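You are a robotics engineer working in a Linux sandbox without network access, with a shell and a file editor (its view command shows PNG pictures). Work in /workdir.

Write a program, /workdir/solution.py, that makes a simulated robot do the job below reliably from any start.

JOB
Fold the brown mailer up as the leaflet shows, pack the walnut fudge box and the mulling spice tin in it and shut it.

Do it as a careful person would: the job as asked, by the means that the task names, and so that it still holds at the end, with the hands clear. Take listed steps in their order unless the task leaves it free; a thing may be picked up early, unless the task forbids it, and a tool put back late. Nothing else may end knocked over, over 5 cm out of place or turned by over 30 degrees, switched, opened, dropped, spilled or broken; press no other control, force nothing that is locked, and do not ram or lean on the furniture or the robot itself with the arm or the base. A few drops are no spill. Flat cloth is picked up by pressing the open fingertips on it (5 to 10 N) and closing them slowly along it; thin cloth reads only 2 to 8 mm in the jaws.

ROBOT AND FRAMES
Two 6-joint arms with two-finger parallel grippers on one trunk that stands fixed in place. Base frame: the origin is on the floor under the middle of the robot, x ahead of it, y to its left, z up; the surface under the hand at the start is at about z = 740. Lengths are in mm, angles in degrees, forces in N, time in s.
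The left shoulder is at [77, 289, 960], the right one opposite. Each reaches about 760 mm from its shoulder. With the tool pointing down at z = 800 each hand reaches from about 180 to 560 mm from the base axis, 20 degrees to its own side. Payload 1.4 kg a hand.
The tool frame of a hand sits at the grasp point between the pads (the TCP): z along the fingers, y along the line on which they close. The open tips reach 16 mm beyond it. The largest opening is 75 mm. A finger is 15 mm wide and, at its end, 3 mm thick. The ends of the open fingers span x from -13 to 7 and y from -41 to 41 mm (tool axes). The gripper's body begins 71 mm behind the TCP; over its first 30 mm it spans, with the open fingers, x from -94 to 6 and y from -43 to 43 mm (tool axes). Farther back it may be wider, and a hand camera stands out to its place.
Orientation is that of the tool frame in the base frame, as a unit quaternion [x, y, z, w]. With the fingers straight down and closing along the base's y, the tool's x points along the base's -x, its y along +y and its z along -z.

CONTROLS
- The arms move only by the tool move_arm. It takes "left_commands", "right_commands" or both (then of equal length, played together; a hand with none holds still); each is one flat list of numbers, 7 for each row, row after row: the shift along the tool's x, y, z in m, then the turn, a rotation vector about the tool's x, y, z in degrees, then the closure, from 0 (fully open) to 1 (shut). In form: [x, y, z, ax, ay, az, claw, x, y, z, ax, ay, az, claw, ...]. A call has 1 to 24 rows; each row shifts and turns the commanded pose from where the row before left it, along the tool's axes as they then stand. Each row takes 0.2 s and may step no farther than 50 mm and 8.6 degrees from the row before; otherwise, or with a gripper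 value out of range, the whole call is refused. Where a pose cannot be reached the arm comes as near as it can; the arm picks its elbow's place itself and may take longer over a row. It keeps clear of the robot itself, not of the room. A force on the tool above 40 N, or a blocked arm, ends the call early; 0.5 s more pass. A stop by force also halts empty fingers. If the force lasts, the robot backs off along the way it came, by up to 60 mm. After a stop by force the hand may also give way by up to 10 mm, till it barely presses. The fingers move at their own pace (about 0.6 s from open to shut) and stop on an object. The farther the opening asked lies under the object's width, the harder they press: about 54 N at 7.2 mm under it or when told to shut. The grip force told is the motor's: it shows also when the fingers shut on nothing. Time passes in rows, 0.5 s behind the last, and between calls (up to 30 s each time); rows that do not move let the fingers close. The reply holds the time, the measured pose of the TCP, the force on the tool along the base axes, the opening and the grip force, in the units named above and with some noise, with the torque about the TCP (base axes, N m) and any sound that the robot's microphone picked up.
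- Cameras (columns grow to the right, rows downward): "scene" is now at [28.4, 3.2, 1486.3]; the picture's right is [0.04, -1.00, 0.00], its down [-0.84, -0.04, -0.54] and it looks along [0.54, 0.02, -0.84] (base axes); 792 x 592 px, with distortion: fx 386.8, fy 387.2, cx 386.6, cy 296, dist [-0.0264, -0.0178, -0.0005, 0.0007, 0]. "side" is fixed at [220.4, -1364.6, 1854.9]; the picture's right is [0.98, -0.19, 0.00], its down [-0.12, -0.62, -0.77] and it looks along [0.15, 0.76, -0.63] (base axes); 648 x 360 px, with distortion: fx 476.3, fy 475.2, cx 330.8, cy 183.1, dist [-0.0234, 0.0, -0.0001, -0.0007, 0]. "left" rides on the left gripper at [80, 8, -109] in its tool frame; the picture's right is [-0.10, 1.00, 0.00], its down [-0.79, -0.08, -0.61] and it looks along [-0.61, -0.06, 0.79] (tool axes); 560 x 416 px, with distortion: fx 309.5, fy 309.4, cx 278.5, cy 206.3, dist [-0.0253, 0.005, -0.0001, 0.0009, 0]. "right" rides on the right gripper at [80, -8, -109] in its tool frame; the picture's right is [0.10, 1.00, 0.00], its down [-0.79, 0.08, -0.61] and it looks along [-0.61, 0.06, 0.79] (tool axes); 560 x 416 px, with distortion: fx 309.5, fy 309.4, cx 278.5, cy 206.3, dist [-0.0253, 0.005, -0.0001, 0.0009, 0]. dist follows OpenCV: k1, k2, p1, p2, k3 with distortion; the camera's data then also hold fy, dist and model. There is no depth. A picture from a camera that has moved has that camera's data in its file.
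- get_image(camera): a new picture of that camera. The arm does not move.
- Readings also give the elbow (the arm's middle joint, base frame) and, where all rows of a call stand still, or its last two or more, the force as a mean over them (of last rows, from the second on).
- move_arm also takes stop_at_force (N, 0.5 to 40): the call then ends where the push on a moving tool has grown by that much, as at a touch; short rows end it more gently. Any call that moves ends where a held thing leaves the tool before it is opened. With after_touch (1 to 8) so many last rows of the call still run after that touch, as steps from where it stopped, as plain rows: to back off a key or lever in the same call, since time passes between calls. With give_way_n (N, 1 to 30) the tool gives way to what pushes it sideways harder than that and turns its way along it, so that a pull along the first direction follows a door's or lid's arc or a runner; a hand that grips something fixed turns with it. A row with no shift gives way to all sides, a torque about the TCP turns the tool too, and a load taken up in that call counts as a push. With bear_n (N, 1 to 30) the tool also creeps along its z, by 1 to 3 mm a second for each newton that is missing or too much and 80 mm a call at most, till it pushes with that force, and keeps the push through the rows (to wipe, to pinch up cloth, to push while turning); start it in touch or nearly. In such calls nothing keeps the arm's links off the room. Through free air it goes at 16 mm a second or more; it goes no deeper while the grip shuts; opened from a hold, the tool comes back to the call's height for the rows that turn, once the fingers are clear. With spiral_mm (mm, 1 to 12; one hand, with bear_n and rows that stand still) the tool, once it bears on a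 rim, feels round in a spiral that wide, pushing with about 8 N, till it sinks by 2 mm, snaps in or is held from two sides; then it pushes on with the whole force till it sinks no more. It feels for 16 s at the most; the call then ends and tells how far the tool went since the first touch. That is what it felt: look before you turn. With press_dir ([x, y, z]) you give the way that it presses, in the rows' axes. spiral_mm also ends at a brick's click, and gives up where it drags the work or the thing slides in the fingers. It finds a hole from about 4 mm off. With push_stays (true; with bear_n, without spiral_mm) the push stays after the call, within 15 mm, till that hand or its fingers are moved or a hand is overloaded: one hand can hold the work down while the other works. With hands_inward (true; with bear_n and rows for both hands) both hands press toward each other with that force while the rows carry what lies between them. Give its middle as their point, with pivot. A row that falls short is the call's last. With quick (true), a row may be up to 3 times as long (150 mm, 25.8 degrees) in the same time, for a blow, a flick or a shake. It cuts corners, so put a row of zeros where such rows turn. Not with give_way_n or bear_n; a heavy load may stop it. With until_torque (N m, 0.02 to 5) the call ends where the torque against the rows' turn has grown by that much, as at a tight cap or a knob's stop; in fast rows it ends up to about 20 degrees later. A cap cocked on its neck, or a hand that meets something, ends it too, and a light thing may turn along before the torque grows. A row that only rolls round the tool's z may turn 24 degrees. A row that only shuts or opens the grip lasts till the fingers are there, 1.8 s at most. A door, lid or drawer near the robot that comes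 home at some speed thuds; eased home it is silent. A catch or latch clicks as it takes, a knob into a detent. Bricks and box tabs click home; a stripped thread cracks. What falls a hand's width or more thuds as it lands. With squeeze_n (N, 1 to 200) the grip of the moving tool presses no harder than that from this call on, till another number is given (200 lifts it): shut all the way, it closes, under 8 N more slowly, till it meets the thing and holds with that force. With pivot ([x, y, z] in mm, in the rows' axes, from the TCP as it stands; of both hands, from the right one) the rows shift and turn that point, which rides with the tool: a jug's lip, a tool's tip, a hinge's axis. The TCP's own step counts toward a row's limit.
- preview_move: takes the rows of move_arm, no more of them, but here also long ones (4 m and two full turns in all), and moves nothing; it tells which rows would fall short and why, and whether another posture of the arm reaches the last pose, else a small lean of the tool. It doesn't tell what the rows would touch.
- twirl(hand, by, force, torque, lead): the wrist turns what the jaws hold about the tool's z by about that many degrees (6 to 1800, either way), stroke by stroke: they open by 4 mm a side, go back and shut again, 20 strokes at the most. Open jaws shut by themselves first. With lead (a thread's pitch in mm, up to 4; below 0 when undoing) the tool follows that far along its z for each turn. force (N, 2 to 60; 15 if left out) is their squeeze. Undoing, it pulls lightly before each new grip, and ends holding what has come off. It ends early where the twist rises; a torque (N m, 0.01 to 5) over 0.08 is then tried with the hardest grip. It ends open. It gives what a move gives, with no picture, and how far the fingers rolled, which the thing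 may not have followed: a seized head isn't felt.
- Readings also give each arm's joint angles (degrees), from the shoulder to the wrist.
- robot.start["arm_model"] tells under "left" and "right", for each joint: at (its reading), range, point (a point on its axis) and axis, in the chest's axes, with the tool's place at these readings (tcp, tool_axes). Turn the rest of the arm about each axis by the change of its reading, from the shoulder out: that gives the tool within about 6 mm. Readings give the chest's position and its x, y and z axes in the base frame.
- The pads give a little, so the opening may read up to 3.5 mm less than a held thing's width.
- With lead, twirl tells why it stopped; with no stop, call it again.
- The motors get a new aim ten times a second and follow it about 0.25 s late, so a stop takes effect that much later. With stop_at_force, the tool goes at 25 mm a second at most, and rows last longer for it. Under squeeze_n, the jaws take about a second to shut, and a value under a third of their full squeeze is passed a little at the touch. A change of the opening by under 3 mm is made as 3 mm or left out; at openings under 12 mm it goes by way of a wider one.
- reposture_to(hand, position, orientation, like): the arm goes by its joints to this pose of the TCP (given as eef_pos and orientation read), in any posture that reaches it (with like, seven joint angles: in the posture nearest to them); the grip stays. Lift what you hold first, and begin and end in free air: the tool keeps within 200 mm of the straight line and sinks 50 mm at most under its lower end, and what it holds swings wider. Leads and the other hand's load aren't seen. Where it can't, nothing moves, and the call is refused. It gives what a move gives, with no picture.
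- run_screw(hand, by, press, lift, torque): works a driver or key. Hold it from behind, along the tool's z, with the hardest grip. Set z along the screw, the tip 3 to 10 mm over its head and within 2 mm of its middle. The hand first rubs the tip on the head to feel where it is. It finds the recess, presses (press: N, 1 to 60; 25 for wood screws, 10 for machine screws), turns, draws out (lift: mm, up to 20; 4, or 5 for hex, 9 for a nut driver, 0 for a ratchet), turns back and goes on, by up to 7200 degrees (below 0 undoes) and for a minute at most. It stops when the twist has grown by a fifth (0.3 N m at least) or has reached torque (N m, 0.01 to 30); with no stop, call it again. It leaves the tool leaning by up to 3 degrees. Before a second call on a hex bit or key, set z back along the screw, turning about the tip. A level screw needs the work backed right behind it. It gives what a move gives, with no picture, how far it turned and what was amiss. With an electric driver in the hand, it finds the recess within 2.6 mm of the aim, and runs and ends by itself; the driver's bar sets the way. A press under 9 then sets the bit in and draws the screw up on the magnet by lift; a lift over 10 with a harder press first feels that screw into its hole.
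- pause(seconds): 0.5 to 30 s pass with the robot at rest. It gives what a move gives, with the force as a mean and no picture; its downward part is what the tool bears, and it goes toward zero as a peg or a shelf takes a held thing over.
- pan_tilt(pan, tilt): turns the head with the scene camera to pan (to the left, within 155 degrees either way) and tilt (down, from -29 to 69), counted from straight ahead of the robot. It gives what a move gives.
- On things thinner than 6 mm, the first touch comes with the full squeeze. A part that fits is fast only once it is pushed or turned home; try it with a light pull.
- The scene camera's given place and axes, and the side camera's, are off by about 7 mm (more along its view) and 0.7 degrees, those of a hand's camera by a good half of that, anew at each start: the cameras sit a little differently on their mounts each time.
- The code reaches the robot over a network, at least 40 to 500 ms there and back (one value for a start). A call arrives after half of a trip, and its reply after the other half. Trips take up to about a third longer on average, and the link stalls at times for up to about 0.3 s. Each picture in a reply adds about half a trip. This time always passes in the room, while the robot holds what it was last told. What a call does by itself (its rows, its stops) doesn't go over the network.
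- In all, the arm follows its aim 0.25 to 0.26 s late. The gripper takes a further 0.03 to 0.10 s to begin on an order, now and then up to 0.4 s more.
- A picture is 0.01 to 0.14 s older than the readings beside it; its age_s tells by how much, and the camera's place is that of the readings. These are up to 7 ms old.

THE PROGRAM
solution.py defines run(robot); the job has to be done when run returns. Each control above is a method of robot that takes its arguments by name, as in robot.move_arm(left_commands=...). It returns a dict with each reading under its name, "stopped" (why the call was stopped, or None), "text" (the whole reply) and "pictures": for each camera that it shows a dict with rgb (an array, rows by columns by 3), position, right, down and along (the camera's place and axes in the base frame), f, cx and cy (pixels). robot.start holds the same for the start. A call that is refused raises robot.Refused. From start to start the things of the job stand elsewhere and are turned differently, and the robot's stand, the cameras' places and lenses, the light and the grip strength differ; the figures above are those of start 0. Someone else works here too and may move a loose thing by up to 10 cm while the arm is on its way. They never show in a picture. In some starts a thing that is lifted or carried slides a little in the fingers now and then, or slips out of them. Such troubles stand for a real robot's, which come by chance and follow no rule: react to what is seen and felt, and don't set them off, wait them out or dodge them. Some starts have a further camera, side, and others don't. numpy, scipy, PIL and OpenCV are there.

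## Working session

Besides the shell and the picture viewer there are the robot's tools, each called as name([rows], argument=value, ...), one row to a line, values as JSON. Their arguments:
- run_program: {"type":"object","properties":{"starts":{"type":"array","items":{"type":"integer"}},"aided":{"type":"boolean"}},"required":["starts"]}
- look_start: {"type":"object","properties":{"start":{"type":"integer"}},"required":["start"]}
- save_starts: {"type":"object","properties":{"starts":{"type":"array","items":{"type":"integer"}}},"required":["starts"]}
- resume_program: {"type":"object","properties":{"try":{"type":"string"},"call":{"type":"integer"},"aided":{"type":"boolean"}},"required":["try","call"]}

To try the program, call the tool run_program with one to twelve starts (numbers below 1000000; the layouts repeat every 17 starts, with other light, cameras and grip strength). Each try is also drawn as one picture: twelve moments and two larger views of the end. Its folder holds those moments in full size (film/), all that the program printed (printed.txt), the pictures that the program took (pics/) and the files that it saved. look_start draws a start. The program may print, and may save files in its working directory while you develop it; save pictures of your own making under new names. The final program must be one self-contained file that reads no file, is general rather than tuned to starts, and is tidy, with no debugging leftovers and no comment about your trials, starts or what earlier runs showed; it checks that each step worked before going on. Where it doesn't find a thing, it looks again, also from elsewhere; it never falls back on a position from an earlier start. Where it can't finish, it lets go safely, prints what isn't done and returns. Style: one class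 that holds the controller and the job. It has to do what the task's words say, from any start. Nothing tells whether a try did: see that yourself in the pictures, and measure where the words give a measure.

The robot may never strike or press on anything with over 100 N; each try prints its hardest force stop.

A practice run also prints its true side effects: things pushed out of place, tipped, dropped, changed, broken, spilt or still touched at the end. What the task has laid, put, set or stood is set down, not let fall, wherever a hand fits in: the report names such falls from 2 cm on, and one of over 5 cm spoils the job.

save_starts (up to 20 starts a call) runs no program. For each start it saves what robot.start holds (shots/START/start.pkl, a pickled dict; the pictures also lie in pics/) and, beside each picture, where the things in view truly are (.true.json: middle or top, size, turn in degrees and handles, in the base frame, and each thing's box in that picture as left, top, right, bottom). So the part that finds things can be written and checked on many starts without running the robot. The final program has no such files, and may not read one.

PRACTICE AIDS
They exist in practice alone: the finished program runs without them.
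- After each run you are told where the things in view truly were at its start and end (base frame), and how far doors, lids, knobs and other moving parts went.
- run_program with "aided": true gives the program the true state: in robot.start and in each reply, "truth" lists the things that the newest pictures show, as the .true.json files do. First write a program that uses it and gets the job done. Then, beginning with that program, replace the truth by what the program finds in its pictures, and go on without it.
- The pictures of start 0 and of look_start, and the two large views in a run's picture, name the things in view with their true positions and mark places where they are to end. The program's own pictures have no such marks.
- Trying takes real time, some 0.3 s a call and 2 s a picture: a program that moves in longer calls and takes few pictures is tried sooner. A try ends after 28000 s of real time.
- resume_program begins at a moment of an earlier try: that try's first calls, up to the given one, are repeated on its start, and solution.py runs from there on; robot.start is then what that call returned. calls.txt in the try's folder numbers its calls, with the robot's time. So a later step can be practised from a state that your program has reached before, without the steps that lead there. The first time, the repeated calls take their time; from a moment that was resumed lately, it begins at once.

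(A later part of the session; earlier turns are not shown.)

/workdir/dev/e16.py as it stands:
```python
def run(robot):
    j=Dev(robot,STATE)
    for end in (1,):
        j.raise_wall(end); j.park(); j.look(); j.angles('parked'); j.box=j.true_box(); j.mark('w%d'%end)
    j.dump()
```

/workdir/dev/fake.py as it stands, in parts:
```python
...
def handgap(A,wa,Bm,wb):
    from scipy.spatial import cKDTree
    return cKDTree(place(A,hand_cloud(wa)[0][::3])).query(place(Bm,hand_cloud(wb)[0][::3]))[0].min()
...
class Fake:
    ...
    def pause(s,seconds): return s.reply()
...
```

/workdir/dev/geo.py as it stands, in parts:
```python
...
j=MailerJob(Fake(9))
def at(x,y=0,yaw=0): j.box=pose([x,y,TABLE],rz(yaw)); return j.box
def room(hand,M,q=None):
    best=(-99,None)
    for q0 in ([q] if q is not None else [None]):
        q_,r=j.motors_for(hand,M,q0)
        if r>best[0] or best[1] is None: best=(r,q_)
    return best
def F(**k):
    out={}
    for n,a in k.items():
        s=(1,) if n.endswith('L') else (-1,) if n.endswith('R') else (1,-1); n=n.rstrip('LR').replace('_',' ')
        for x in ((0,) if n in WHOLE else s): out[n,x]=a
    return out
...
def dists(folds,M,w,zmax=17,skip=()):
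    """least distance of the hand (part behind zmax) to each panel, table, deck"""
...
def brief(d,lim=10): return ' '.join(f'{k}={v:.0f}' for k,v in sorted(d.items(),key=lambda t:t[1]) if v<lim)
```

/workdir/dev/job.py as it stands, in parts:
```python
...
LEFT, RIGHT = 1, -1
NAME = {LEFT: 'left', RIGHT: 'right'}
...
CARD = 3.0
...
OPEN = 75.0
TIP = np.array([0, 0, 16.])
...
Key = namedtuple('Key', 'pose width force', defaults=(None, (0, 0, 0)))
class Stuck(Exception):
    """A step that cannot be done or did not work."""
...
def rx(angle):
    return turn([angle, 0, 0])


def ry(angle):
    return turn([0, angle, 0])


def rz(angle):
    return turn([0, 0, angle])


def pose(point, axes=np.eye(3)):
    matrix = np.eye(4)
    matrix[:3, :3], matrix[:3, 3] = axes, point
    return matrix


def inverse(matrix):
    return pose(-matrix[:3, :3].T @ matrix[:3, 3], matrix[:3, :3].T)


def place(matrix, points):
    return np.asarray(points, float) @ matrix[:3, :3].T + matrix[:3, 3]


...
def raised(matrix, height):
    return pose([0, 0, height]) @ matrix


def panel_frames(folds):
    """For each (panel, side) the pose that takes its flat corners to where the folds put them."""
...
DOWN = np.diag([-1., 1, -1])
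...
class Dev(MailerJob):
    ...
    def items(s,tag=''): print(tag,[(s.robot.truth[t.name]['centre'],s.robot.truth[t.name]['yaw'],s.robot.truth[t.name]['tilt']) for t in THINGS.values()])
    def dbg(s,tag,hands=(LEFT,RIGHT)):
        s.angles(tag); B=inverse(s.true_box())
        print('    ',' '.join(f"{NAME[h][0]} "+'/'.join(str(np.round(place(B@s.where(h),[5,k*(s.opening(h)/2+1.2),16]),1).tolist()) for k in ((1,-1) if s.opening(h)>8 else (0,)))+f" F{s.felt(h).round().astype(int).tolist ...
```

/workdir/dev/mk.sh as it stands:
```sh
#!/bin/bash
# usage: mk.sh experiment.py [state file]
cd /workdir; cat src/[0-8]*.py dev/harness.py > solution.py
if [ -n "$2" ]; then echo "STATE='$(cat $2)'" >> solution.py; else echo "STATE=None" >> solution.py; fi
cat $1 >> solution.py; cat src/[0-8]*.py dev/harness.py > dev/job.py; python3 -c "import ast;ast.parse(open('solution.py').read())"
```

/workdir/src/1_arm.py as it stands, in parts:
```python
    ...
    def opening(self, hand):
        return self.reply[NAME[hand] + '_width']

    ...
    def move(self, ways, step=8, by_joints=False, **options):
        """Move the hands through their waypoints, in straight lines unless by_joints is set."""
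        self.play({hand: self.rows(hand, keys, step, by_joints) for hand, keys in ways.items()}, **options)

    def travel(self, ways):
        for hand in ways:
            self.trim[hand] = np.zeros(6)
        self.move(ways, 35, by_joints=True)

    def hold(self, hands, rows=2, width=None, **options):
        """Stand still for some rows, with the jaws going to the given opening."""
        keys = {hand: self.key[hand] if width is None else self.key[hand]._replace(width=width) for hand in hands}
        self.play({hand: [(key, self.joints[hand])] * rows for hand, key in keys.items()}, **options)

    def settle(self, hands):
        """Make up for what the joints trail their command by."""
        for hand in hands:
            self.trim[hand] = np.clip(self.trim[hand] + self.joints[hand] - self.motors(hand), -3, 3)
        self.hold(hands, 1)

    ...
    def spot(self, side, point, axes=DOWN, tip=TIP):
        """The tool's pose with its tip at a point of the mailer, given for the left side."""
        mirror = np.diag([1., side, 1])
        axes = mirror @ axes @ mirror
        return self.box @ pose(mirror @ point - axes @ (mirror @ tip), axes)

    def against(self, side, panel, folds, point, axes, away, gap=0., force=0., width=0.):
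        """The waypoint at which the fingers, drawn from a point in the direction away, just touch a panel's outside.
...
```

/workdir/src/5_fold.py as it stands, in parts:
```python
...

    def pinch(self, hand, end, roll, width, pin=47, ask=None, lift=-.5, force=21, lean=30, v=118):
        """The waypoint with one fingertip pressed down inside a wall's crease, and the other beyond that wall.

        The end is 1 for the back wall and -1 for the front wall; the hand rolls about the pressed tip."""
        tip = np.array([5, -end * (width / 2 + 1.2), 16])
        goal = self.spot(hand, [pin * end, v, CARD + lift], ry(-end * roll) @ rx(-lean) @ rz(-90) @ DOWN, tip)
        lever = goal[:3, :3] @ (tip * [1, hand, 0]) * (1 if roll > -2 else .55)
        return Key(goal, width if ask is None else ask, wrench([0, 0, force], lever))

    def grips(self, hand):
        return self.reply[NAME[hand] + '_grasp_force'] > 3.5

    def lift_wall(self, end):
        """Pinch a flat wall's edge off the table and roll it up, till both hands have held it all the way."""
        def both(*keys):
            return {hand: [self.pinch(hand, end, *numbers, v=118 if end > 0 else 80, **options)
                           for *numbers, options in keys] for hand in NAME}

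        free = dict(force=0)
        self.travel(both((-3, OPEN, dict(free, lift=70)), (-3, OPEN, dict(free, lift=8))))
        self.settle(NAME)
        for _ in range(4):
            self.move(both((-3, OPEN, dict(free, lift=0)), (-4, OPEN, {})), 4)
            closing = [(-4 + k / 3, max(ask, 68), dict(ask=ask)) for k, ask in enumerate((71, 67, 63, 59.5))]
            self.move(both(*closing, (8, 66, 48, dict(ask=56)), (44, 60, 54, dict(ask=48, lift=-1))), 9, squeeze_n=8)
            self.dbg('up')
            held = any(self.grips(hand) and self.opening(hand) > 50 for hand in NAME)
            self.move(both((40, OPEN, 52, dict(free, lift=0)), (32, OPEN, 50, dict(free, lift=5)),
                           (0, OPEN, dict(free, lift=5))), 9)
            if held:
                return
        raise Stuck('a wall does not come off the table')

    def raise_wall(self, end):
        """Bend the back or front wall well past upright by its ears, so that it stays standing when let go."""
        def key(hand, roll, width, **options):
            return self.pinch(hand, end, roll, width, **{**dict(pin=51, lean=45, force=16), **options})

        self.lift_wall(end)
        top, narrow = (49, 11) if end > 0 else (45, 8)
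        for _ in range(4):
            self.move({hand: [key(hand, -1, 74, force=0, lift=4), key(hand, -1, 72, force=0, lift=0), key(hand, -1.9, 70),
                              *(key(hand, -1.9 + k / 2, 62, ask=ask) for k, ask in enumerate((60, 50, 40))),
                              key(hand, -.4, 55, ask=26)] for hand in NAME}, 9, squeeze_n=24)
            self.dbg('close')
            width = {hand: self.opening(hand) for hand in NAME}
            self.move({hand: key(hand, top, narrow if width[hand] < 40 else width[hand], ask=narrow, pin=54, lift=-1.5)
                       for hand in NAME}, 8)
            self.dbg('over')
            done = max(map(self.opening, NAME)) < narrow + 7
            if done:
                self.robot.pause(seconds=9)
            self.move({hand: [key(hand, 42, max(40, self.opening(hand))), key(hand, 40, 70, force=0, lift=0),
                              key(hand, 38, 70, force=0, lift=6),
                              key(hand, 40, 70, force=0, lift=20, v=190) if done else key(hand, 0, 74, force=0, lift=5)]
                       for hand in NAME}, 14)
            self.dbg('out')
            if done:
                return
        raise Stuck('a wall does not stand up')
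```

resume_program(try="032_start9", call=109, aided=true)

```text
start 9: the program crashed; ended at 236 s after 4 calls; force stops 1, the hardest at 44 N; side effects: gift box right side is still touched; gift box left side is still touched; picture: runs/034_start9/film.png
truly, at the start (base frame, mm): brown mailer middle [405.0, -68.0, 741.0], turned -94.0 degrees; walnut fudge box middle [436.0, 265.0, 750.0], turned -119.0 degrees; brown mailer inside top [409.0, -68.0, 743.0], turned -94.0 degrees; mulling spice tin middle [462.0, -382.0, 749.0], turned -77.0 degrees; brown mailer right outer wall middle [396.0, -198.0, 741.0], turned to -0.0 degrees (shut 90.0, open 0.0); brown mailer right front ear middle [307.0, -183.0, 741.0], turned to -0.0 degrees (shut 90.0, open 0.0); brown mailer right wall top middle [393.0, -233.0, 741.0], turned to 0.0 degrees (shut 90.0, open 0.0); brown mailer right inner wall middle [391.0, -267.0, 741.0], turned to 0.0 degrees (shut 90.0, open 0.0); brown mailer front wall middle [315.0, -62.0, 741.0], turned to 0.0 degrees (shut 90.0, open 0.0); brown mailer right back ear middle [485.0, -195.0, 741.0], turned to 0.0 degrees (shut 90.0, open 0.0); brown mailer back wall middle [495.0, -74.0, 741.0], turned to -0.0 degrees (shut 90.0, open 0.0); brown mailer right lid wing middle [577.0, -191.0, 741.0], turned to 0.0 degrees (shut 90.0, open 0.0); brown mailer left front ear middle [324.0, 59.0, 741.0], turned to -0.0 degrees (shut 90.0, open 0.0); brown mailer left outer wall middle [414.0, 61.0, 741.0], turned to -0.0 degrees (shut 90.0, open 0.0); brown mailer lid middle [584.0, -81.0, 741.0], turned to -0.0 degrees (shut 90.0, open 0.0); brown mailer left back ear middle [502.0, 47.0, 741.0], turned to 0.0 degrees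 (shut 90.0, open 0.0)
truly, at the end (base frame, mm): brown mailer middle [396.0, -30.0, 742.0], turned -95.0 degrees; walnut fudge box middle [363.0, 387.0, 750.0], turned -180.0 degrees; brown mailer inside top [400.0, -30.0, 743.0], turned -95.0 degrees; mulling spice tin middle [361.0, -391.0, 749.0], turned 0.0 degrees; brown mailer left back ear middle [495.0, 84.0, 747.0], turned to -0.0 degrees (shut 90.0, open 0.0); brown mailer right back ear middle [475.0, -158.0, 747.0], turned to -0.1 degrees (shut 90.0, open 0.0); brown mailer right outer wall middle [386.0, -159.0, 741.0], turned to -0.0 degrees (shut 90.0, open 0.0); brown mailer left outer wall middle [407.0, 100.0, 741.0], turned to -0.0 degrees (shut 90.0, open 0.0); brown mailer right wall top middle [383.0, -194.0, 742.0], turned to 1.0 degrees (shut 90.0, open 0.0); brown mailer left wall top middle [410.0, 135.0, 742.0], turned to 0.9 degrees (shut 90.0, open 0.0); brown mailer left lid wing middle [583.0, 66.0, 764.0], turned to -0.0 degrees (shut 90.0, open 0.0); brown mailer right lid wing middle [565.0, -154.0, 764.0], turned to 0.2 degrees (shut 90.0, open 0.0); brown mailer right inner wall middle [380.0, -228.0, 742.0], turned to 0.3 degrees (shut 90.0, open 0.0); brown mailer left inner wall middle [413.0, 169.0, 742.0], turned to 0.5 degrees (shut 90.0, open 0.0); brown mailer back wall middle [486.0, -37.0, 747.0], turned to 10.8 degrees (shut 90.0, open 0.0); brown mailer right front ear middle [321.0, -145.0, 771.0], turned to 1.3 degrees (shut 90.0, open 0.0)
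truly, parts that move: brown mailer right outer wall turns from 90 (shut) to 0 (open) degrees: -0 at the start, -0 to -0 on the way, -0 at the end; brown mailer right front ear turns from 90 (shut) to 0 (open) degrees: -0 at the start, -0 to 1.4 on the way, 1.3 at the end; brown mailer right wall top turns from 90 (shut) to 0 (open) degrees: 0 at the start, 0 to 1.3 on the way, 1 at the end; brown mailer right inner wall turns from 90 (shut) to 0 (open) degrees: 0 at the start, 0 to 0.4 on the way, 0.3 at the end; brown mailer front wall turns from 90 (shut) to 0 (open) degrees: 0 at the start, 0 to 76.2 on the way, 76.2 at the end; brown mailer right back ear turns from 90 (shut) to 0 (open) degrees: 0 at the start, -0.1 to 0.2 on the way, -0.1 at the end; brown mailer back wall turns from 90 (shut) to 0 (open) degrees: -0 at the start, -0 to 10.8 on the way, 10.8 at the end; brown mailer right lid wing turns from 90 (shut) to 0 (open) degrees: 0 at the start, 0 to 0.2 on the way, 0.2 at the end
  [113] stops so far: 1, the hardest at 44 N | stopped in row 12 (right hand): the force on the tool passed its limit at 44 N (the readings are from after the stop); the commanded pose is now the measured one
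Traceback (most recent call last):
  File "solution.py", line 722, in run
    j.raise_wall(end); j.park(); j.look(); j.angles('parked'); j.box=j.true_box(); j.mark('w%d'%end)
    ~~~~~~~~~~~~^^^^^
  File "solution.py", line 646, in raise_wall
    self.lift_wall(end)
    ~~~~~~~~~~~~~~^^^^^
  File "solution.py", line 632, in lift_wall
    self.move(both(*closing, (8, 66, 48, dict(ask=56)), (44, 60, 54, dict(ask=48, lift=-1))), 9, squeeze_n=8)
    ~~~~~~~~~^^^^^^^^^^^^^^^^^^^^^^^^^^^^^^^^^^^^^^^^^^^^^^^^^^^^^^^^^^^^^^^^^^^^^^^^^^^^^^^^^^^^^^^^^^^^^^^^
  File "solution.py", line 341, in move
    self.play({hand: self.rows(hand, keys, step, by_joints) for hand, keys in ways.items()}, **options)
    ~~~~~~~~~^^^^^^^^^^^^^^^^^^^^^^^^^^^^^^^^^^^^^^^^^^^^^^^^^^^^^^^^^^^^^^^^^^^^^^^^^^^^^^^^^^^^^^^^^^
  File "solution.py", line 309, in play
    raise Stuck(f"a move was cut short ({self.reply['stopped'] or 'out of reach'})")
<run_path>.Stuck: a move was cut short (stopped in row 12 (right hand): the force on the tool passed its limit at 44 N (the readings are from after the stop); the commanded pose is now the measured one)
```

```bash
cd /workdir; python3 - <<'E'
s=open('src/5_fold.py').read()
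s=s.replace("(8, 66, 48, dict(ask=56)), (44, 60, 54, dict(ask=48, lift=-1))), 9, squeeze_n=8)","(10, 66, 48, dict(ask=56, force=19)), (25, 62, 52, dict(ask=50, force=13)),\n                           (44, 58, 57, dict(ask=48, force=12))), 8, squeeze_n=8)")
s=s.replace("dict(pin=51, lean=45, force=16)","dict(pin=51, lean=45, force=13)").replace("pin=54, lift=-1.5)","pin=54, lift=-1)")
open('src/5_fold.py','w').write(s)
E
dev/mk.sh dev/e16.py runs/032_start9/state_w-1.txt;  python3 dev/fake.py 9 | cut -c1-200 | tail -1
```

```text
== w1: call 121 t=27.4 cpu=1
```

resume_program(try="032_start9", call=109, aided=true)

```text
start 9: the program ran to its end; ended at 272 s after 15 calls; force stops 0; side effects: none; picture: runs/035_start9/film.png
truly, at the start (base frame, mm): brown mailer middle [405.0, -68.0, 741.0], turned -94.0 degrees; walnut fudge box middle [436.0, 265.0, 750.0], turned -119.0 degrees; brown mailer inside top [409.0, -68.0, 743.0], turned -94.0 degrees; mulling spice tin middle [462.0, -382.0, 749.0], turned -77.0 degrees; brown mailer right outer wall middle [396.0, -198.0, 741.0], turned to -0.0 degrees (shut 90.0, open 0.0); brown mailer right front ear middle [307.0, -183.0, 741.0], turned to -0.0 degrees (shut 90.0, open 0.0); brown mailer right wall top middle [393.0, -233.0, 741.0], turned to 0.0 degrees (shut 90.0, open 0.0); brown mailer right inner wall middle [391.0, -267.0, 741.0], turned to 0.0 degrees (shut 90.0, open 0.0); brown mailer front wall middle [315.0, -62.0, 741.0], turned to 0.0 degrees (shut 90.0, open 0.0); brown mailer right back ear middle [485.0, -195.0, 741.0], turned to 0.0 degrees (shut 90.0, open 0.0); brown mailer back wall middle [495.0, -74.0, 741.0], turned to -0.0 degrees (shut 90.0, open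 0.0); brown mailer right lid wing middle [577.0, -191.0, 741.0], turned to 0.0 degrees (shut 90.0, open 0.0); brown mailer left front ear middle [324.0, 59.0, 741.0], turned to -0.0 degrees (shut 90.0, open 0.0); brown mailer left outer wall middle [414.0, 61.0, 741.0], turned to -0.0 degrees (shut 90.0, open 0.0); brown mailer lid middle [584.0, -81.0, 741.0], turned to -0.0 degrees (shut 90.0, open 0.0); brown mailer left back ear middle [502.0, 47.0, 741.0], turned to 0.0 degrees (shut 90.0, open 0.0)
truly, at the end (base frame, mm): brown mailer middle [384.0, -35.0, 761.0], turned -93.0 degrees; walnut fudge box middle [363.0, 387.0, 750.0], turned -180.0 degrees; brown mailer inside top [388.0, -35.0, 761.0], turned -93.0 degrees; mulling spice tin middle [361.0, -391.0, 749.0], turned 0.0 degrees; brown mailer right inner wall middle [373.0, -234.0, 762.0], turned to 0.7 degrees (shut 90.0, open 0.0); brown mailer right front ear middle [318.0, -153.0, 810.0], turned to -1.2 degrees (shut 90.0, open 0.0); brown mailer right wall top middle [375.0, -199.0, 761.0], turned to 0.5 degrees (shut 90.0, open 0.0); brown mailer right outer wall middle [377.0, -165.0, 761.0], turned to -0.0 degrees (shut 90.0, open 0.0); brown mailer left inner wall middle [396.0, 164.0, 764.0], turned to 0.7 degrees (shut 90.0, open 0.0); brown mailer left wall top middle [393.0, 130.0, 762.0], turned to 1.2 degrees (shut 90.0, open 0.0); brown mailer left front ear middle [331.0, 89.0, 810.0], turned to -0.4 degrees (shut 90.0, open 0.0); brown mailer right back ear middle [463.0, -160.0, 742.0], turned to 0.6 degrees (shut 90.0, open 0.0); brown mailer left outer wall middle [391.0, 95.0, 761.0], turned to 1.1 degrees (shut 90.0, open 0.0); brown mailer front wall middle [325.0, -32.0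, 811.0], turned to 64.7 degrees (shut 90.0, open 0.0); brown mailer right lid wing middle [555.0, -155.0, 742.0], turned to -0.2 degrees (shut 90.0, open 0.0)
truly, parts that move: brown mailer right outer wall turns from 90 (shut) to 0 (open) degrees: -0 at the start, -3.8 to -0 on the way, -0 at the end; brown mailer right front ear turns from 90 (shut) to 0 (open) degrees: -0 at the start, -4.5 to 1.4 on the way, -1.2 at the end; brown mailer right wall top turns from 90 (shut) to 0 (open) degrees: 0 at the start, 0 to 1.3 on the way, 0.5 at the end; brown mailer right inner wall turns from 90 (shut) to 0 (open) degrees: 0 at the start, 0 to 0.7 on the way, 0.7 at the end; brown mailer front wall turns from 90 (shut) to 0 (open) degrees: 0 at the start, 0 to 76.2 on the way, 64.7 at the end; brown mailer right back ear turns from 90 (shut) to 0 (open) degrees: 0 at the start, -6.9 to 8 on the way, 0.6 at the end; brown mailer back wall turns from 90 (shut) to 0 (open) degrees: -0 at the start, -0 to 64.8 on the way, 16.6 at the end; brown mailer right lid wing turns from 90 (shut) to 0 (open) degrees: 0 at the start, -0.4 to 0.2 on the way, -0.2 at the end
113 up box [395.0, -30.0, 742.0] -95.0 0 bw=42 lbe=8 liw=0 lwt=1 rbe=8 rfe=1 rwt=1
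     l [102.5,115.4,44.1]/[61.9,114.9,3.6] F[-8,6,23] w55 g8 r [62.8,-115.0,3.6]/[102.9,-115.8,44.4] F[-6,-3,21] w55 g6
115 close box [391.0, -30.0, 742.0] -95.0 0 bw=15 liw=0 lwt=1 lid=-1 rwt=1
     l [118.4,116.5,4.4]/[62.1,116.4,3.1] F[0,0,12] w54 g22 r [61.1,-114.4,3.2]/[117.5,-114.5,3.7] F[3,-2,12] w54 g21
116 over box [391.0, -29.0, 742.0] -95.0 0 bw=65 lbe=-6 liw=0 lwt=1 rbe=-7 rfe=1 rwt=1
     l [99.5,114.9,47.4]/[64.4,114.5,4.1] F[-1,3,16] w53 g20 r [62.5,-113.5,3.6]/[97.7,-113.6,47.1] F[-6,-5,22] w54 g24
117 out box [388.0, -32.0, 773.0] -95.0 26 bw=25 lbe=-3 liw=1 low=-4 lwt=1 rbe=-4 riw=1 row=-4 rwt=1
     l [131.6,120.2,8.7]/[56.3,120.2,8.5] F[-3,1,0] w73 g0 r [57.2,-115.3,6.7]/[132.3,-115.1,6.5] F[-2,0,1] w73 g0
118 close box [388.0, -33.0, 764.0] -94.0 22 bw=23 liw=1 low=2 lwt=1 rbe=-1 rfe=1 riw=1 rwt=1
     l [115.0,116.0,4.7]/[70.2,117.2,4.0] F[2,0,12] w42 g1 r [58.7,-113.7,2.2]/[115.7,-114.5,2.6] F[4,-2,12] w55 g21
119 over box [388.0, -33.0, 758.0] -93.0 16 bw=16 liw=1 low=2 lwt=1 rbe=6 rfe=-4 riw=1 rwt=1
     l [80.8,115.1,15.2]/[72.4,115.6,5.7] F[0,-1,10] w10 g0 r [62.7,-113.4,5.6]/[71.4,-113.5,14.8] F[-7,-1,12] w10 g0
121 out (bw~[1, 1, 0, 0]) box [384.0, -35.0, 761.0] -93.0 19 liw=1 low=1 lwt=1 rbe=1 rfe=-1 riw=1 rwt=0
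     l [123.3,189.9,65.3]/[67.7,192.0,18.8] F[1,0,-2] w70 g0 r [54.4,-184.6,17.8]/[110.3,-186.9,63.9] F[2,1,-1] w70 g0
123 parked (bw~[1, 0]) box [384.0, -35.0, 761.0] -93.0 19 fw=65 liw=1 low=1 lwt=1 rbe=1 rfe=-1 riw=1 rwt=0
== w1: call 124 t=271.5 cpu=1
```

```bash
cd /workdir; cat > dev/t5.py <<'E'
from geo import *
at(385,0)
def P(end,roll,w,pin,v,lean):
    tip=np.array([5,-end*(w/2+1.2),16]); return j.spot(1,[pin*end,v,3],ry(-end*roll)@rx(-lean)@rz(-90)@DOWN,tip)
for v,lean in ((80,30),(85,38),(88,45)):
    for roll,w,ang in ((36,58,50),(40,58,55),(44,58,59),(40,75,55)):
        M=P(-1,roll,w,57,v,lean); d=dists(F(front=ang,back=77,wing=-8),M,w,0)
        print(v,lean,roll,w,int(room(1,M)[0]),brief({k:x for k,x in d.items() if k not in('outerL','floor')},20))
E
cd dev; python3 t5.py
```

```text
80 30 36 58 31 front=1 front earL=6 table=13
80 30 40 58 24 front=-1 front earL=5 wingL=8 table=12
80 30 44 58 18 wingL=-6 front=-1 front earL=5 table=11 lid=18
80 30 40 75 25 table=12 front=15 wingL=16 front earL=16
85 38 36 58 37 front=1 front earL=2 table=12
85 38 40 58 30 front=0 front earL=2 table=11 wingL=17
85 38 44 58 24 front=0 front earL=2 wingL=5 table=10 lid=16
85 38 40 75 31 table=11 front earL=14 front=14
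88 45 36 58 34 front earL=1 front=3 table=11
88 45 40 58 33 front earL=1 front=2 table=10
88 45 44 58 29 front earL=1 front=2 table=9 wingL=17 lid=19
88 45 40 75 32 table=10 front earL=12 front=14
```

```bash
cd /workdir; python3 - <<'E'
s=open('src/5_fold.py').read()
s=s[:s.index('    def lift_wall')]+'''    def lift_wall(self, end):
        """Pinch a wall's edge off the table and roll it up, stroke by stroke, till both hands hold it there."""
        def both(*keys):
            return {hand: [self.pinch(hand, end, *numbers, v=118 if end > 0 else 84, **options)
                           for *numbers, options in keys] for hand in NAME}

        free, top = dict(force=0), 48 if end > 0 else 40
        self.travel(both((-3, OPEN, dict(free, lift=70)), (-3, OPEN, dict(free, lift=8))))
        self.settle(NAME)
        for _ in range(4):
            self.move(both((-3, OPEN, dict(free, lift=0)), (-4, OPEN, {})), 4)
            closing = [(-4 + k / 3, max(ask, 68), dict(ask=ask)) for k, ask in enumerate((71, 67, 63, 59.5))]
            self.move(both(*closing, (10, 66, 48, dict(ask=56, force=19)), (28, 62, 53, dict(ask=50, force=13))),
                      8, squeeze_n=8)
            self.dbg('up')
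            if all(self.grips(hand) and self.opening(hand) > 50 for hand in NAME):
                self.move(both((top, 57, 58, dict(ask=48, force=12, lean=38))), 8, squeeze_n=20)
                self.dbg('top')
                if all(self.grips(hand) and self.opening(hand) > 45 for hand in NAME):
                    return
            self.move(both((16, 62, 52, dict(ask=50, force=10)), (14, OPEN, 50, dict(free, lift=0)),
                           (10, OPEN, 48, dict(free, lift=5)), (-3, OPEN, dict(free, lift=5))), 9, squeeze_n=8)
        raise Stuck('a wall does not come off the table')

    def raise_wall(self, end):
        """Bend the back or front wall well past upright by its ears, so that it stays standing when let go."""
        def key(hand, roll, width, **options):
            return self.pinch(hand, end, roll, width, **{**dict(pin=52, lean=45, force=14), **options})

        self.lift_wall(end)
        for hand in NAME:
            loose = self.key[hand]._replace(width=OPEN, force=(0, 0, 6))
            self.move({hand: [loose, loose, key(hand, 25, 70, force=0, lift=3), key(hand, 5, 66, force=0, lift=2),
                              key(hand, 2, 62), key(hand, 1, 50), key(hand, 0, 42)]}, 9, squeeze_n=20)
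            self.dbg('regrip')
        roll, width = (50, 11) if end > 0 else (45, 8)
        self.move({hand: [key(hand, 8, 28), key(hand, roll, width, lift=-1.5)] for hand in NAME}, 7)
        self.dbg('over')
        self.robot.pause(seconds=9)
        self.move({hand: [key(hand, 44, 30), key(hand, 42, 50), key(hand, 40, 66, force=0, lift=0),
                          key(hand, 40, 66, force=0, lift=6)] for hand in NAME}, 2.5)
        self.dbg('loose')
        self.move({hand: key(hand, 40, 66, force=0, lift=20, v=190) for hand in NAME}, 20)
'''
open('src/5_fold.py','w').write(s)
E
sed -i 's/for end in (1,)/for end in (1,-1)/' dev/e16.py; dev/mk.sh dev/e16.py runs/026_start9/state_std.txt;  python3 dev/fake.py 9 | cut -c1-200 | tail -1
```

```text
     l [80.2,131.1,6.4]/[31.6,131.4,-13.2] F[0,0,0] w50 g5 r [33.2,-131.5,-11.4]/[81.7,-131.1,8.5] F[0,0,0] w50 g5Traceback (most recent call last):
  File "/workdir/dev/fake.py", line 101, in <module>
    import runpy,os; os.chdir('/workdir/tmp'); g=runpy.run_path('/workdir/solution.py'); g['run'](Fake(int(sys.argv[1]),g.get('STATE')))
                                                                                         ~~~~~~~~^^^^^^^^^^^^^^^^^^^^^^^^^^^^^^^^^^^^^^^
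  File "/workdir/solution.py", line 717, in run
    j.raise_wall(end); j.park(); j.look(); j.angles('parked'); j.box=j.true_box(); j.mark('w%d'%end)
    ~~~~~~~~~~~~^^^^^
  File "/workdir/solution.py", line 649, in raise_wall
    self.lift_wall(end)
    ~~~~~~~~~~~~~~^^^^^
  File "/workdir/solution.py", line 642, in lift_wall
    raise Stuck('a wall does not come off the table')
<run_path>.Stuck: a wall does not come off the table
```

resume_program(try="026_start9", call=92, aided=true)

```text
start 9: the program ran to its end; ended at 280 s after 35 calls; force stops 0; side effects: none; picture: runs/036_start9/film.png
truly, at the start (base frame, mm): brown mailer middle [405.0, -68.0, 741.0], turned -94.0 degrees; walnut fudge box middle [436.0, 265.0, 750.0], turned -119.0 degrees; brown mailer inside top [409.0, -68.0, 743.0], turned -94.0 degrees; mulling spice tin middle [462.0, -382.0, 749.0], turned -77.0 degrees; brown mailer right outer wall middle [396.0, -198.0, 741.0], turned to -0.0 degrees (shut 90.0, open 0.0); brown mailer right front ear middle [307.0, -183.0, 741.0], turned to -0.0 degrees (shut 90.0, open 0.0); brown mailer right wall top middle [393.0, -233.0, 741.0], turned to 0.0 degrees (shut 90.0, open 0.0); brown mailer right inner wall middle [391.0, -267.0, 741.0], turned to 0.0 degrees (shut 90.0, open 0.0); brown mailer front wall middle [315.0, -62.0, 741.0], turned to 0.0 degrees (shut 90.0, open 0.0); brown mailer right back ear middle [485.0, -195.0, 741.0], turned to 0.0 degrees (shut 90.0, open 0.0); brown mailer back wall middle [495.0, -74.0, 741.0], turned to -0.0 degrees (shut 90.0, open 0.0); brown mailer right lid wing middle [577.0, -191.0, 741.0], turned to 0.0 degrees (shut 90.0, open 0.0); brown mailer left front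 ear middle [324.0, 59.0, 741.0], turned to -0.0 degrees (shut 90.0, open 0.0); brown mailer left outer wall middle [414.0, 61.0, 741.0], turned to -0.0 degrees (shut 90.0, open 0.0); brown mailer lid middle [584.0, -81.0, 741.0], turned to -0.0 degrees (shut 90.0, open 0.0); brown mailer left back ear middle [502.0, 47.0, 741.0], turned to 0.0 degrees (shut 90.0, open 0.0)
truly, at the end (base frame, mm): brown mailer middle [399.0, -29.0, 742.0], turned -96.0 degrees; walnut fudge box middle [363.0, 387.0, 750.0], turned -180.0 degrees; brown mailer inside top [403.0, -29.0, 743.0], turned -96.0 degrees; mulling spice tin middle [361.0, -391.0, 749.0], turned 0.0 degrees; brown mailer right inner wall middle [377.0, -227.0, 743.0], turned to 1.1 degrees (shut 90.0, open 0.0); brown mailer right wall top middle [381.0, -193.0, 742.0], turned to 1.2 degrees (shut 90.0, open 0.0); brown mailer right front ear middle [319.0, -142.0, 771.0], turned to 0.3 degrees (shut 90.0, open 0.0); brown mailer right outer wall middle [385.0, -158.0, 741.0], turned to -0.0 degrees (shut 90.0, open 0.0); brown mailer left inner wall middle [420.0, 169.0, 743.0], turned to 0.5 degrees (shut 90.0, open 0.0); brown mailer right lid wing middle [498.0, -150.0, 851.0], turned to -11.0 degrees (shut 90.0, open 0.0); brown mailer right back ear middle [456.0, -157.0, 769.0], turned to -0.2 degrees (shut 90.0, open 0.0); brown mailer left front ear middle [346.0, 99.0, 771.0], turned to 1.5 degrees (shut 90.0, open 0.0); brown mailer left wall top middle [417.0, 135.0, 742.0], turned to 1.2 degrees (shut 90.0, open 0.0); brown mailer left outer wall middle [413.0, 100.0, 741.0], turned to -0.0 degrees (shut 90.0, open 0.0); brown mailer left back ear middle [478.0, 84.0, 771.0], turned to 10.5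 degrees (shut 90.0, open 0.0); brown mailer left lid wing middle [520.0, 69.0, 851.0], turned to -6.0 degrees (shut 90.0, open 0.0)
truly, parts that move: brown mailer right outer wall turns from 90 (shut) to 0 (open) degrees: -0 at the start, -3.4 to 0.8 on the way, -0 at the end; brown mailer right front ear turns from 90 (shut) to 0 (open) degrees: -0 at the start, -4.7 to 5.3 on the way, 0.3 at the end; brown mailer right wall top turns from 90 (shut) to 0 (open) degrees: 0 at the start, 0 to 3.3 on the way, 1.2 at the end; brown mailer right inner wall turns from 90 (shut) to 0 (open) degrees: 0 at the start, 0 to 1.2 on the way, 1.1 at the end; brown mailer front wall turns from 90 (shut) to 0 (open) degrees: 0 at the start, 0 to 130.9 on the way, 74.8 at the end; brown mailer right back ear turns from 90 (shut) to 0 (open) degrees: 0 at the start, -1 to 6.2 on the way, -0.2 at the end; brown mailer back wall turns from 90 (shut) to 0 (open) degrees: -0 at the start, -0 to 133.1 on the way, 66 at the end; brown mailer right lid wing turns from 90 (shut) to 0 (open) degrees: 0 at the start, -23.6 to 0 on the way, -11 at the end
0 0 bw=54 lbe=1 llw=-6 lwt=1 lid=-2 rbe=3
     l [98.7,120.3,3.6]/[45.9,118.3,2.9] F[0,2,16] w50 g0 r [61.3,-118.0,4.9]/[100.0,-118.0,47.5] F[1,0,12] w55 g18
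105 regrip box [398.0, -29.0, 742.0] -96.0 0 bw=49 lbe=25 llw=-6 lwt=1 rbe=6 rlw=-2 rwt=1
     l [91.0,120.4,2.3]/[46.2,118.8,3.0] F[0,1,14] w42 g3 r [48.4,-117.7,2.9]/[99.1,-116.9,3.0] F[-1,-2,17] w48 g4
106 over box [399.0, -30.0, 747.0] -96.0 1 bw=130 lbe=12 llw=-11 low=-8 lwt=7 rbe=3 rlw=-21 row=-2 rwt=3
     l [56.6,116.9,19.9]/[47.0,115.9,8.7] F[1,8,20] w12 g13 r [50.4,-114.4,6.6]/[58.9,-114.5,16.8] F[-1,-1,13] w11 g4
108 loose box [399.0, -30.0, 742.0] -96.0 0 bw=72 lbe=11 llw=-6 low=1 lwt=1 lid=1 riw=0 rlw=-11 row=-1 rwt=1
     l [96.8,119.3,52.8]/[44.7,118.4,8.6] F[1,0,-2] w66 g0 r [49.0,-116.1,8.2]/[101.2,-115.2,52.2] F[1,0,-2] w66 g0
111 parked (bw~[79, 72, 71, 70]) box [399.0, -30.0, 742.0] -96.0 0 lbe=11 lfe=0 llw=-6 low=1 lwt=1 rfe=1 riw=0 rlw=-11 rwt=1
== w1: call 112 t=234.9 cpu=1
116 up box [398.0, -29.0, 741.0] -96.0 0 bw=72 fw=31 lbe=11 lfe=0 low=0 lwt=1 rfe=1 riw=0 rwt=1
     l [-60.5,84.6,4.6]/[-112.8,84.6,33.8] F[0,0,10] w58 g8 r [-111.8,-86.7,33.8]/[-61.7,-87.0,5.9] F[2,0,14] w55 g15
117 top box [398.0, -29.0, 741.0] -96.0 0 bw=66 fw=43 lbe=11 lfe=0 low=0 lwt=1 rfe=1 riw=0 rwt=1
     l [-63.5,84.1,7.5]/[-105.0,84.0,44.1] F[0,2,15] w53 g12 r [-105.2,-86.0,44.4]/[-65.5,-86.1,9.1] F[1,-2,17] w51 g17
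118 regrip box [398.0, -29.0, 742.0] -96.0 0 bw=66 fw=43 lbe=11 lfe=3 lwt=1 rfe=1 riw=0 rwt=1
     l [-52.9,111.6,4.0]/[-102.5,112.5,4.3] F[0,0,14] w47 g0 r [-105.3,-85.6,44.5]/[-66.0,-85.8,9.5] F[0,-2,16] w50 g13
119 regrip box [398.0, -29.0, 742.0] -96.0 0 bw=66 fw=44 lbe=11 lfe=4 lwt=1 rfe=5 riw=0 rwt=1
     l [-56.0,112.1,4.0]/[-100.8,112.9,4.3] F[-2,1,14] w42 g4 r [-100.3,-116.4,4.4]/[-55.5,-115.7,4.1] F[0,0,11] w42 g4
  [120] stopped in row 10 (right hand): the held thing left the tool; the commanded pose is now the measured one
121 over box [397.0, -29.0, 742.0] -96.0 0 bw=66 fw=130 lbe=10 lfe=-5 liw=0 lwt=1 rfe=-5 riw=1 rwt=1
     l [-53.9,115.1,2.7]/[-61.2,115.1,10.4] F[0,-1,12] w8 g0 r [-58.6,-117.4,6.8] F[-5,3,13] w8 g0
123 loose box [399.0, -29.0, 741.0] -96.0 0 bw=66 fw=75 lbe=10 lfe=2 liw=0 lwt=1 riw=1 rwt=1
     l [-52.9,116.5,5.4]/[-105.4,117.6,48.5] F[0,0,1] w66 g0 r [-105.1,-119.0,48.2]/[-52.5,-118.6,5.3] F[0,0,0] w66 g0
126 parked (bw~[75, 68, 65, 65]) box [399.0, -29.0, 742.0] -96.0 0 lbe=10 lfe=2 liw=0 llw=-6 lwt=1 riw=1 rlw=-11 rwt=1
== w-1: call 127 t=279.8 cpu=1
```

```bash
cd /workdir; f=$(ls -d runs/* | tail -1); head -18 $f/printed.txt | cut -c1-170
```

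```text
96 up box [395.0, -28.0, 742.0] -96.0 0 bw=4
     l [102.2,116.9,30.8]/[54.4,116.3,4.9] F[-1,2,15] w52 g0 r [61.5,-119.1,5.2]/[107.0,-118.2,30.3] F[0,0,9] w50 g0
99 up box [394.0, -28.0, 742.0] -96.0 0 bw=6 lid=-2 rbe=1
     l [103.7,116.9,30.6]/[58.3,116.4,5.6] F[2,-2,5] w49 g0 r [62.3,-117.4,5.4]/[107.0,-116.7,29.7] F[0,0,10] w48 g0
102 up box [392.0, -28.0, 742.0] -95.0 0 bw=35 lbe=4 lid=-1 rbe=6
     l [112.7,116.2,33.7]/[62.5,116.0,5.4] F[0,0,9] w55 g8 r [61.1,-117.8,5.2]/[112.0,-117.9,33.0] F[4,2,6] w56 g7
103 top box [392.0, -28.0, 742.0] -95.0 0 bw=55 lbe=1 lid=-1 rbe=3
     l [100.7,116.2,48.6]/[63.0,116.4,5.6] F[-1,1,12] w55 g16 r [61.8,-118.9,5.1]/[99.9,-119.2,48.0] F[3,0,9] w55 g17
104 regrip box [396.0, -27.0, 741.0] -97.0 0 bw=54 lbe=1 llw=-6 lwt=1 lid=-2 rbe=3
     l [98.7,120.3,3.6]/[45.9,118.3,2.9] F[0,2,16] w50 g0 r [61.3,-118.0,4.9]/[100.0,-118.0,47.5] F[1,0,12] w55 g18
105 regrip box [398.0, -29.0, 742.0] -96.0 0 bw=49 lbe=25 llw=-6 lwt=1 rbe=6 rlw=-2 rwt=1
     l [91.0,120.4,2.3]/[46.2,118.8,3.0] F[0,1,14] w42 g3 r [48.4,-117.7,2.9]/[99.1,-116.9,3.0] F[-1,-2,17] w48 g4
106 over box [399.0, -30.0, 747.0] -96.0 1 bw=130 lbe=12 llw=-11 low=-8 lwt=7 rbe=3 rlw=-21 row=-2 rwt=3
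     l [56.6,116.9,19.9]/[47.0,115.9,8.7] F[1,8,20] w12 g13 r [50.4,-114.4,6.6]/[58.9,-114.5,16.8] F[-1,-1,13] w11 g4
108 loose box [399.0, -30.0, 742.0] -96.0 0 bw=72 lbe=11 llw=-6 low=1 lwt=1 lid=1 riw=0 rlw=-11 row=-1 rwt=1
     l [96.8,119.3,52.8]/[44.7,118.4,8.6] F[1,0,-2] w66 g0 r [49.0,-116.1,8.2]/[101.2,-115.2,52.2] F[1,0,-2] w66 g0
111 parked (bw~[79, 72, 71, 70]) box [399.0, -30.0, 742.0] -96.0 0 lbe=11 lfe=0 llw=-6 low=1 lwt=1 rfe=1 riw=0 rlw=-11 rwt=1
== w1: call 112 t=234.9 cpu=1
```

```bash
cd /workdir; sed -i 's/lift=-.5, force=21, lean=30/lift=-.5, force=22.5, lean=30/; s/(10, 66, 48, dict(ask=56, force=19)), (28, 62, 53, dict(ask=50, force=13))/(16, 66, 48, dict(ask=53, force=21)), (28, 62, 53, dict(ask=48, force=14))/; s/for _ in range(4):/for _ in range(6):/' src/5_fold.py
cat > dev/t5.py <<'E'
from geo import *
import itertools,time
at(390,0)
def ear(end,beta,wall,s=40,h=18,gap=5):
    name='back' if end>0 else 'front'
    Fr=panel_frames(F(**{name:wall,name+'_ear':beta}))[name+' ear',1]
    # point on the outer face
    P=place(Fr,[[end*(59+r),95+s,-gap] for r in (0,60)]); t=(h-P[0,2])/(P[1,2]-P[0,2]); return P[0]+max(t,.15)*(P[1]-P[0])
for end in (1,-1):
    name='back' if end>0 else 'front'; res=[]
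    for az,lean,spin in itertools.product((-60,-40,-20,0,20,40),(0,20,35,45,55),(-90,-60,-30,0,30,60,90)):
        if lean==0 and az: continue
        R=rz(-az)@rx(-lean)@rz(az)@rz(spin)@DOWN; worst=(99,'');rm=99
        for b in (140,0,50,100):
            M=j.spot(1,ear(end,b,73),R); rm=min(rm,room(1,M)[0])
            if rm<8: break
            f=F(back=73,front=75,wing=-8); f[name+' ear',1]=b
            if end<0: f['back ear',1]=75
            d=dists(f,M,0,0,skip=()); own=d.pop(name+' earL',9); d['own']=own+8
            k=min(d,key=d.get)
            if d[k]<worst[0]: worst=(d[k],f'{k}@{b}')
            if worst[0]<-3: break
        if rm>=8 and worst[0]>-3: res.append((round(min(worst[0],rm),1),az,lean,spin,worst[1],int(rm)))
    print(name); [print('  ',r) for r in sorted(res,reverse=True)[:12]]
E
cd dev; time python3 t5.py
```

```text
back
   (np.float64(6.2), -40, 55, 30, 'own@0', 33)
   (np.float64(4.5), -20, 55, 30, 'wingL@140', 37)
   (np.float64(4.4), -40, 45, 60, 'own@0', 31)
   (np.float64(3.9), -40, 55, -60, 'own@50', 30)
   (np.float64(3.6), -60, 55, -30, 'own@50', 27)
   (np.float64(3.3), -40, 55, 0, 'own@0', 34)
   (np.float64(2.7), -40, 45, 30, 'own@0', 39)
   (np.float64(2.5), -40, 45, -90, 'own@50', 34)
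   (np.float64(2.5), -60, 45, 30, 'own@0', 33)
   (np.float64(2.1), -60, 35, 60, 'own@0', 31)
   (np.float64(2.0), -60, 45, 60, 'front earL@100', 29)
   (np.float64(1.6), -20, 55, -90, 'own@0', 37)
front
   (np.float64(8.6), -20, 55, 30, 'own@0', 26)
   (np.float64(5.7), -20, 55, 0, 'own@0', 25)
   (np.float64(5.5), -40, 45, 30, 'own@0', 15)
   (np.float64(5.4), -20, 45, 60, 'innerL@140', 25)
   (np.float64(4.7), -20, 45, 30, 'own@0', 28)
   (np.float64(4.4), -40, 55, 30, 'deck@0', 11)
   (np.float64(3.2), -20, 35, 60, 'own@0', 28)
   (np.float64(3.0), -40, 35, 60, 'front@140', 18)
   (np.float64(2.5), -20, 45, 0, 'own@0', 29)
   (np.float64(2.4), -20, 55, -30, 'own@0', 22)
   (np.float64(2.2), 0, 45, 30, 'back earL@140', 43)
   (np.float64(1.5), -20, 55, -90, 'own@140', 13)
real	0m6.330s
user	0m6.118s
sys	0m0.143s
```

```bash
cd /workdir; cat > src/6_sides.py <<'E'

    def clamp_key(self, hand, wall, width=0., back=0., force=0., tilt=np.eye(4)):
        """The waypoint with the front wall between the jaws, standing at the given angle."""
        axes = ry(wall - 90) @ rx(-35) @ rz(-90) @ DOWN
        point = [-59, 45, CARD / 2] + ry(wall - 90) @ [0, 0, 22 + back]
        return Key(tilt @ self.spot(hand, point, axes), width, (0, 0, force))

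    def steady(self, hand):
        """Take the front wall in the jaws, and hold the mailer down by it."""
        wall = self.folds['front', 0]
        self.travel({hand: [self.clamp_key(hand, wall, 45, 110), self.clamp_key(hand, wall, 45, 55)]})
        self.move({hand: self.clamp_key(hand, wall, 45)}, 15)
        self.settle([hand])
        self.move({hand: [self.clamp_key(hand, wall, 25, .3), self.clamp_key(hand, wall, 10)]}, squeeze_n=30)
        self.hold([hand], 2, 0)
        self.move({hand: self.clamp_key(hand, wall, force=10)})

    def let_go(self, hand):
        wall = self.folds['front', 0]
        self.move({hand: self.clamp_key(hand, wall)})
        self.hold([hand], 2, 35)
        self.move({hand: self.clamp_key(hand, wall, 35, 75)}, 20)

    def ear_key(self, hand, wall, angle, gap=0., push=0.):
        """The waypoint with the shut fingers against an ear's outside, low down and near its end."""
        end, folds = (1 if wall == 'back' else -1), {wall: self.folds[wall, 0], wall + ' ear': angle}
        frame = panel_frames({(wall, 0): folds[wall], (wall + ' ear', LEFT): angle})[wall + ' ear', LEFT]
        low, high = place(frame, [(end * 59, 134, 0), (end * 119, 134, 0)])
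        point = low + (high - low) * max(.2, (20 - low[2]) / (high - low)[2])
        swing = np.interp(angle, [0, 140], [15, 35] if end > 0 else [25, 15])
        axes = rz(swing) @ rx(-52) @ rz(30 - swing) @ DOWN
        return self.against(hand, wall + ' ear', folds, point, axes, -frame[:3, 2], gap, push * (1 + angle / 75))

    def fold_ear(self, hand, wall, first):
        """Sweep an ear round well past square, so that it stays in."""
        start = self.ear_key(hand, wall, self.folds.get((wall + ' ear', hand), 0), 10)
        outside = start._replace(pose=self.box @ pose([0, 45 * hand, 25]) @ inverse(self.box) @ start.pose)
        self.travel({hand: [outside._replace(pose=raised(outside.pose, 60)), outside]})
        self.move({hand: [start] + [self.ear_key(hand, wall, angle, push=1) for angle in range(10, 151, 10)]}, 11)
        self.dbg('ear', [hand])
        self.robot.pause(seconds=2)
        loose = [self.ear_key(hand, wall, angle, (150 - angle) / 10) for angle in range(135, 59, -15)]
        self.move({hand: loose + [self.box @ pose([0, 50 * hand, 45]) @ inverse(self.box) @ loose[-1].pose]}, 18)
        self.folds[wall + ' ear', hand] = 78
        self.dbg('loose', [hand])
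E
cat > dev/t5.py <<'E'
from geo import *
at(390,0); j.folds=F(back=68,front=75,wing=-8)
H=j.clamp_key(-1,75).pose; print('holder',room(-1,H)[1],brief(dists({**j.folds,**F(front_ear=78,back_ear=78)},H,3,0),15), room(-1,j.clamp_key(-1,75,45,110).pose)[1],room(-1,j.clamp_key(-1,90).pose)[1])
for w in ('back','front'):
    for b in (0,30,60,90,120,150):
        K=j.ear_key(1,w,b); f={**j.folds,(w+' ear',1):b}
        print(w,b,place(inverse(j.box)@K.pose,TIP),int(room(1,K.pose)[1]),brief(dists(f,K.pose,0,17),12),int(handgap(K.pose,0,H,3)))
    j.folds[w+' ear',1]=78
E
dev/mk.sh dev/e16.py; cd dev; time python3 t5.py
```

```text
holder [ 40.3  21.6 140.8 -16.7  71.9 -48.7] front=-8 front earR=14 [ 44.   -2.4 136.4  10.7  74.  -45.5] [ 34.6  26.8 126.5   4.9  61.2 -49.7]Traceback (most recent call last):
  File "/workdir/dev/t5.py", line 7, in <module>
    print(w,b,place(inverse(j.box)@K.pose,TIP),int(room(1,K.pose)[1]),brief(dists(f,K.pose,0,17),12),int(handgap(K.pose,0,H,3)))
                                               ~~~^^^^^^^^^^^^^^^^^^^
TypeError: only length-1 arrays can be converted to Python scalars

real	0m0.829s
user	0m0.689s
sys	0m0.137s
```

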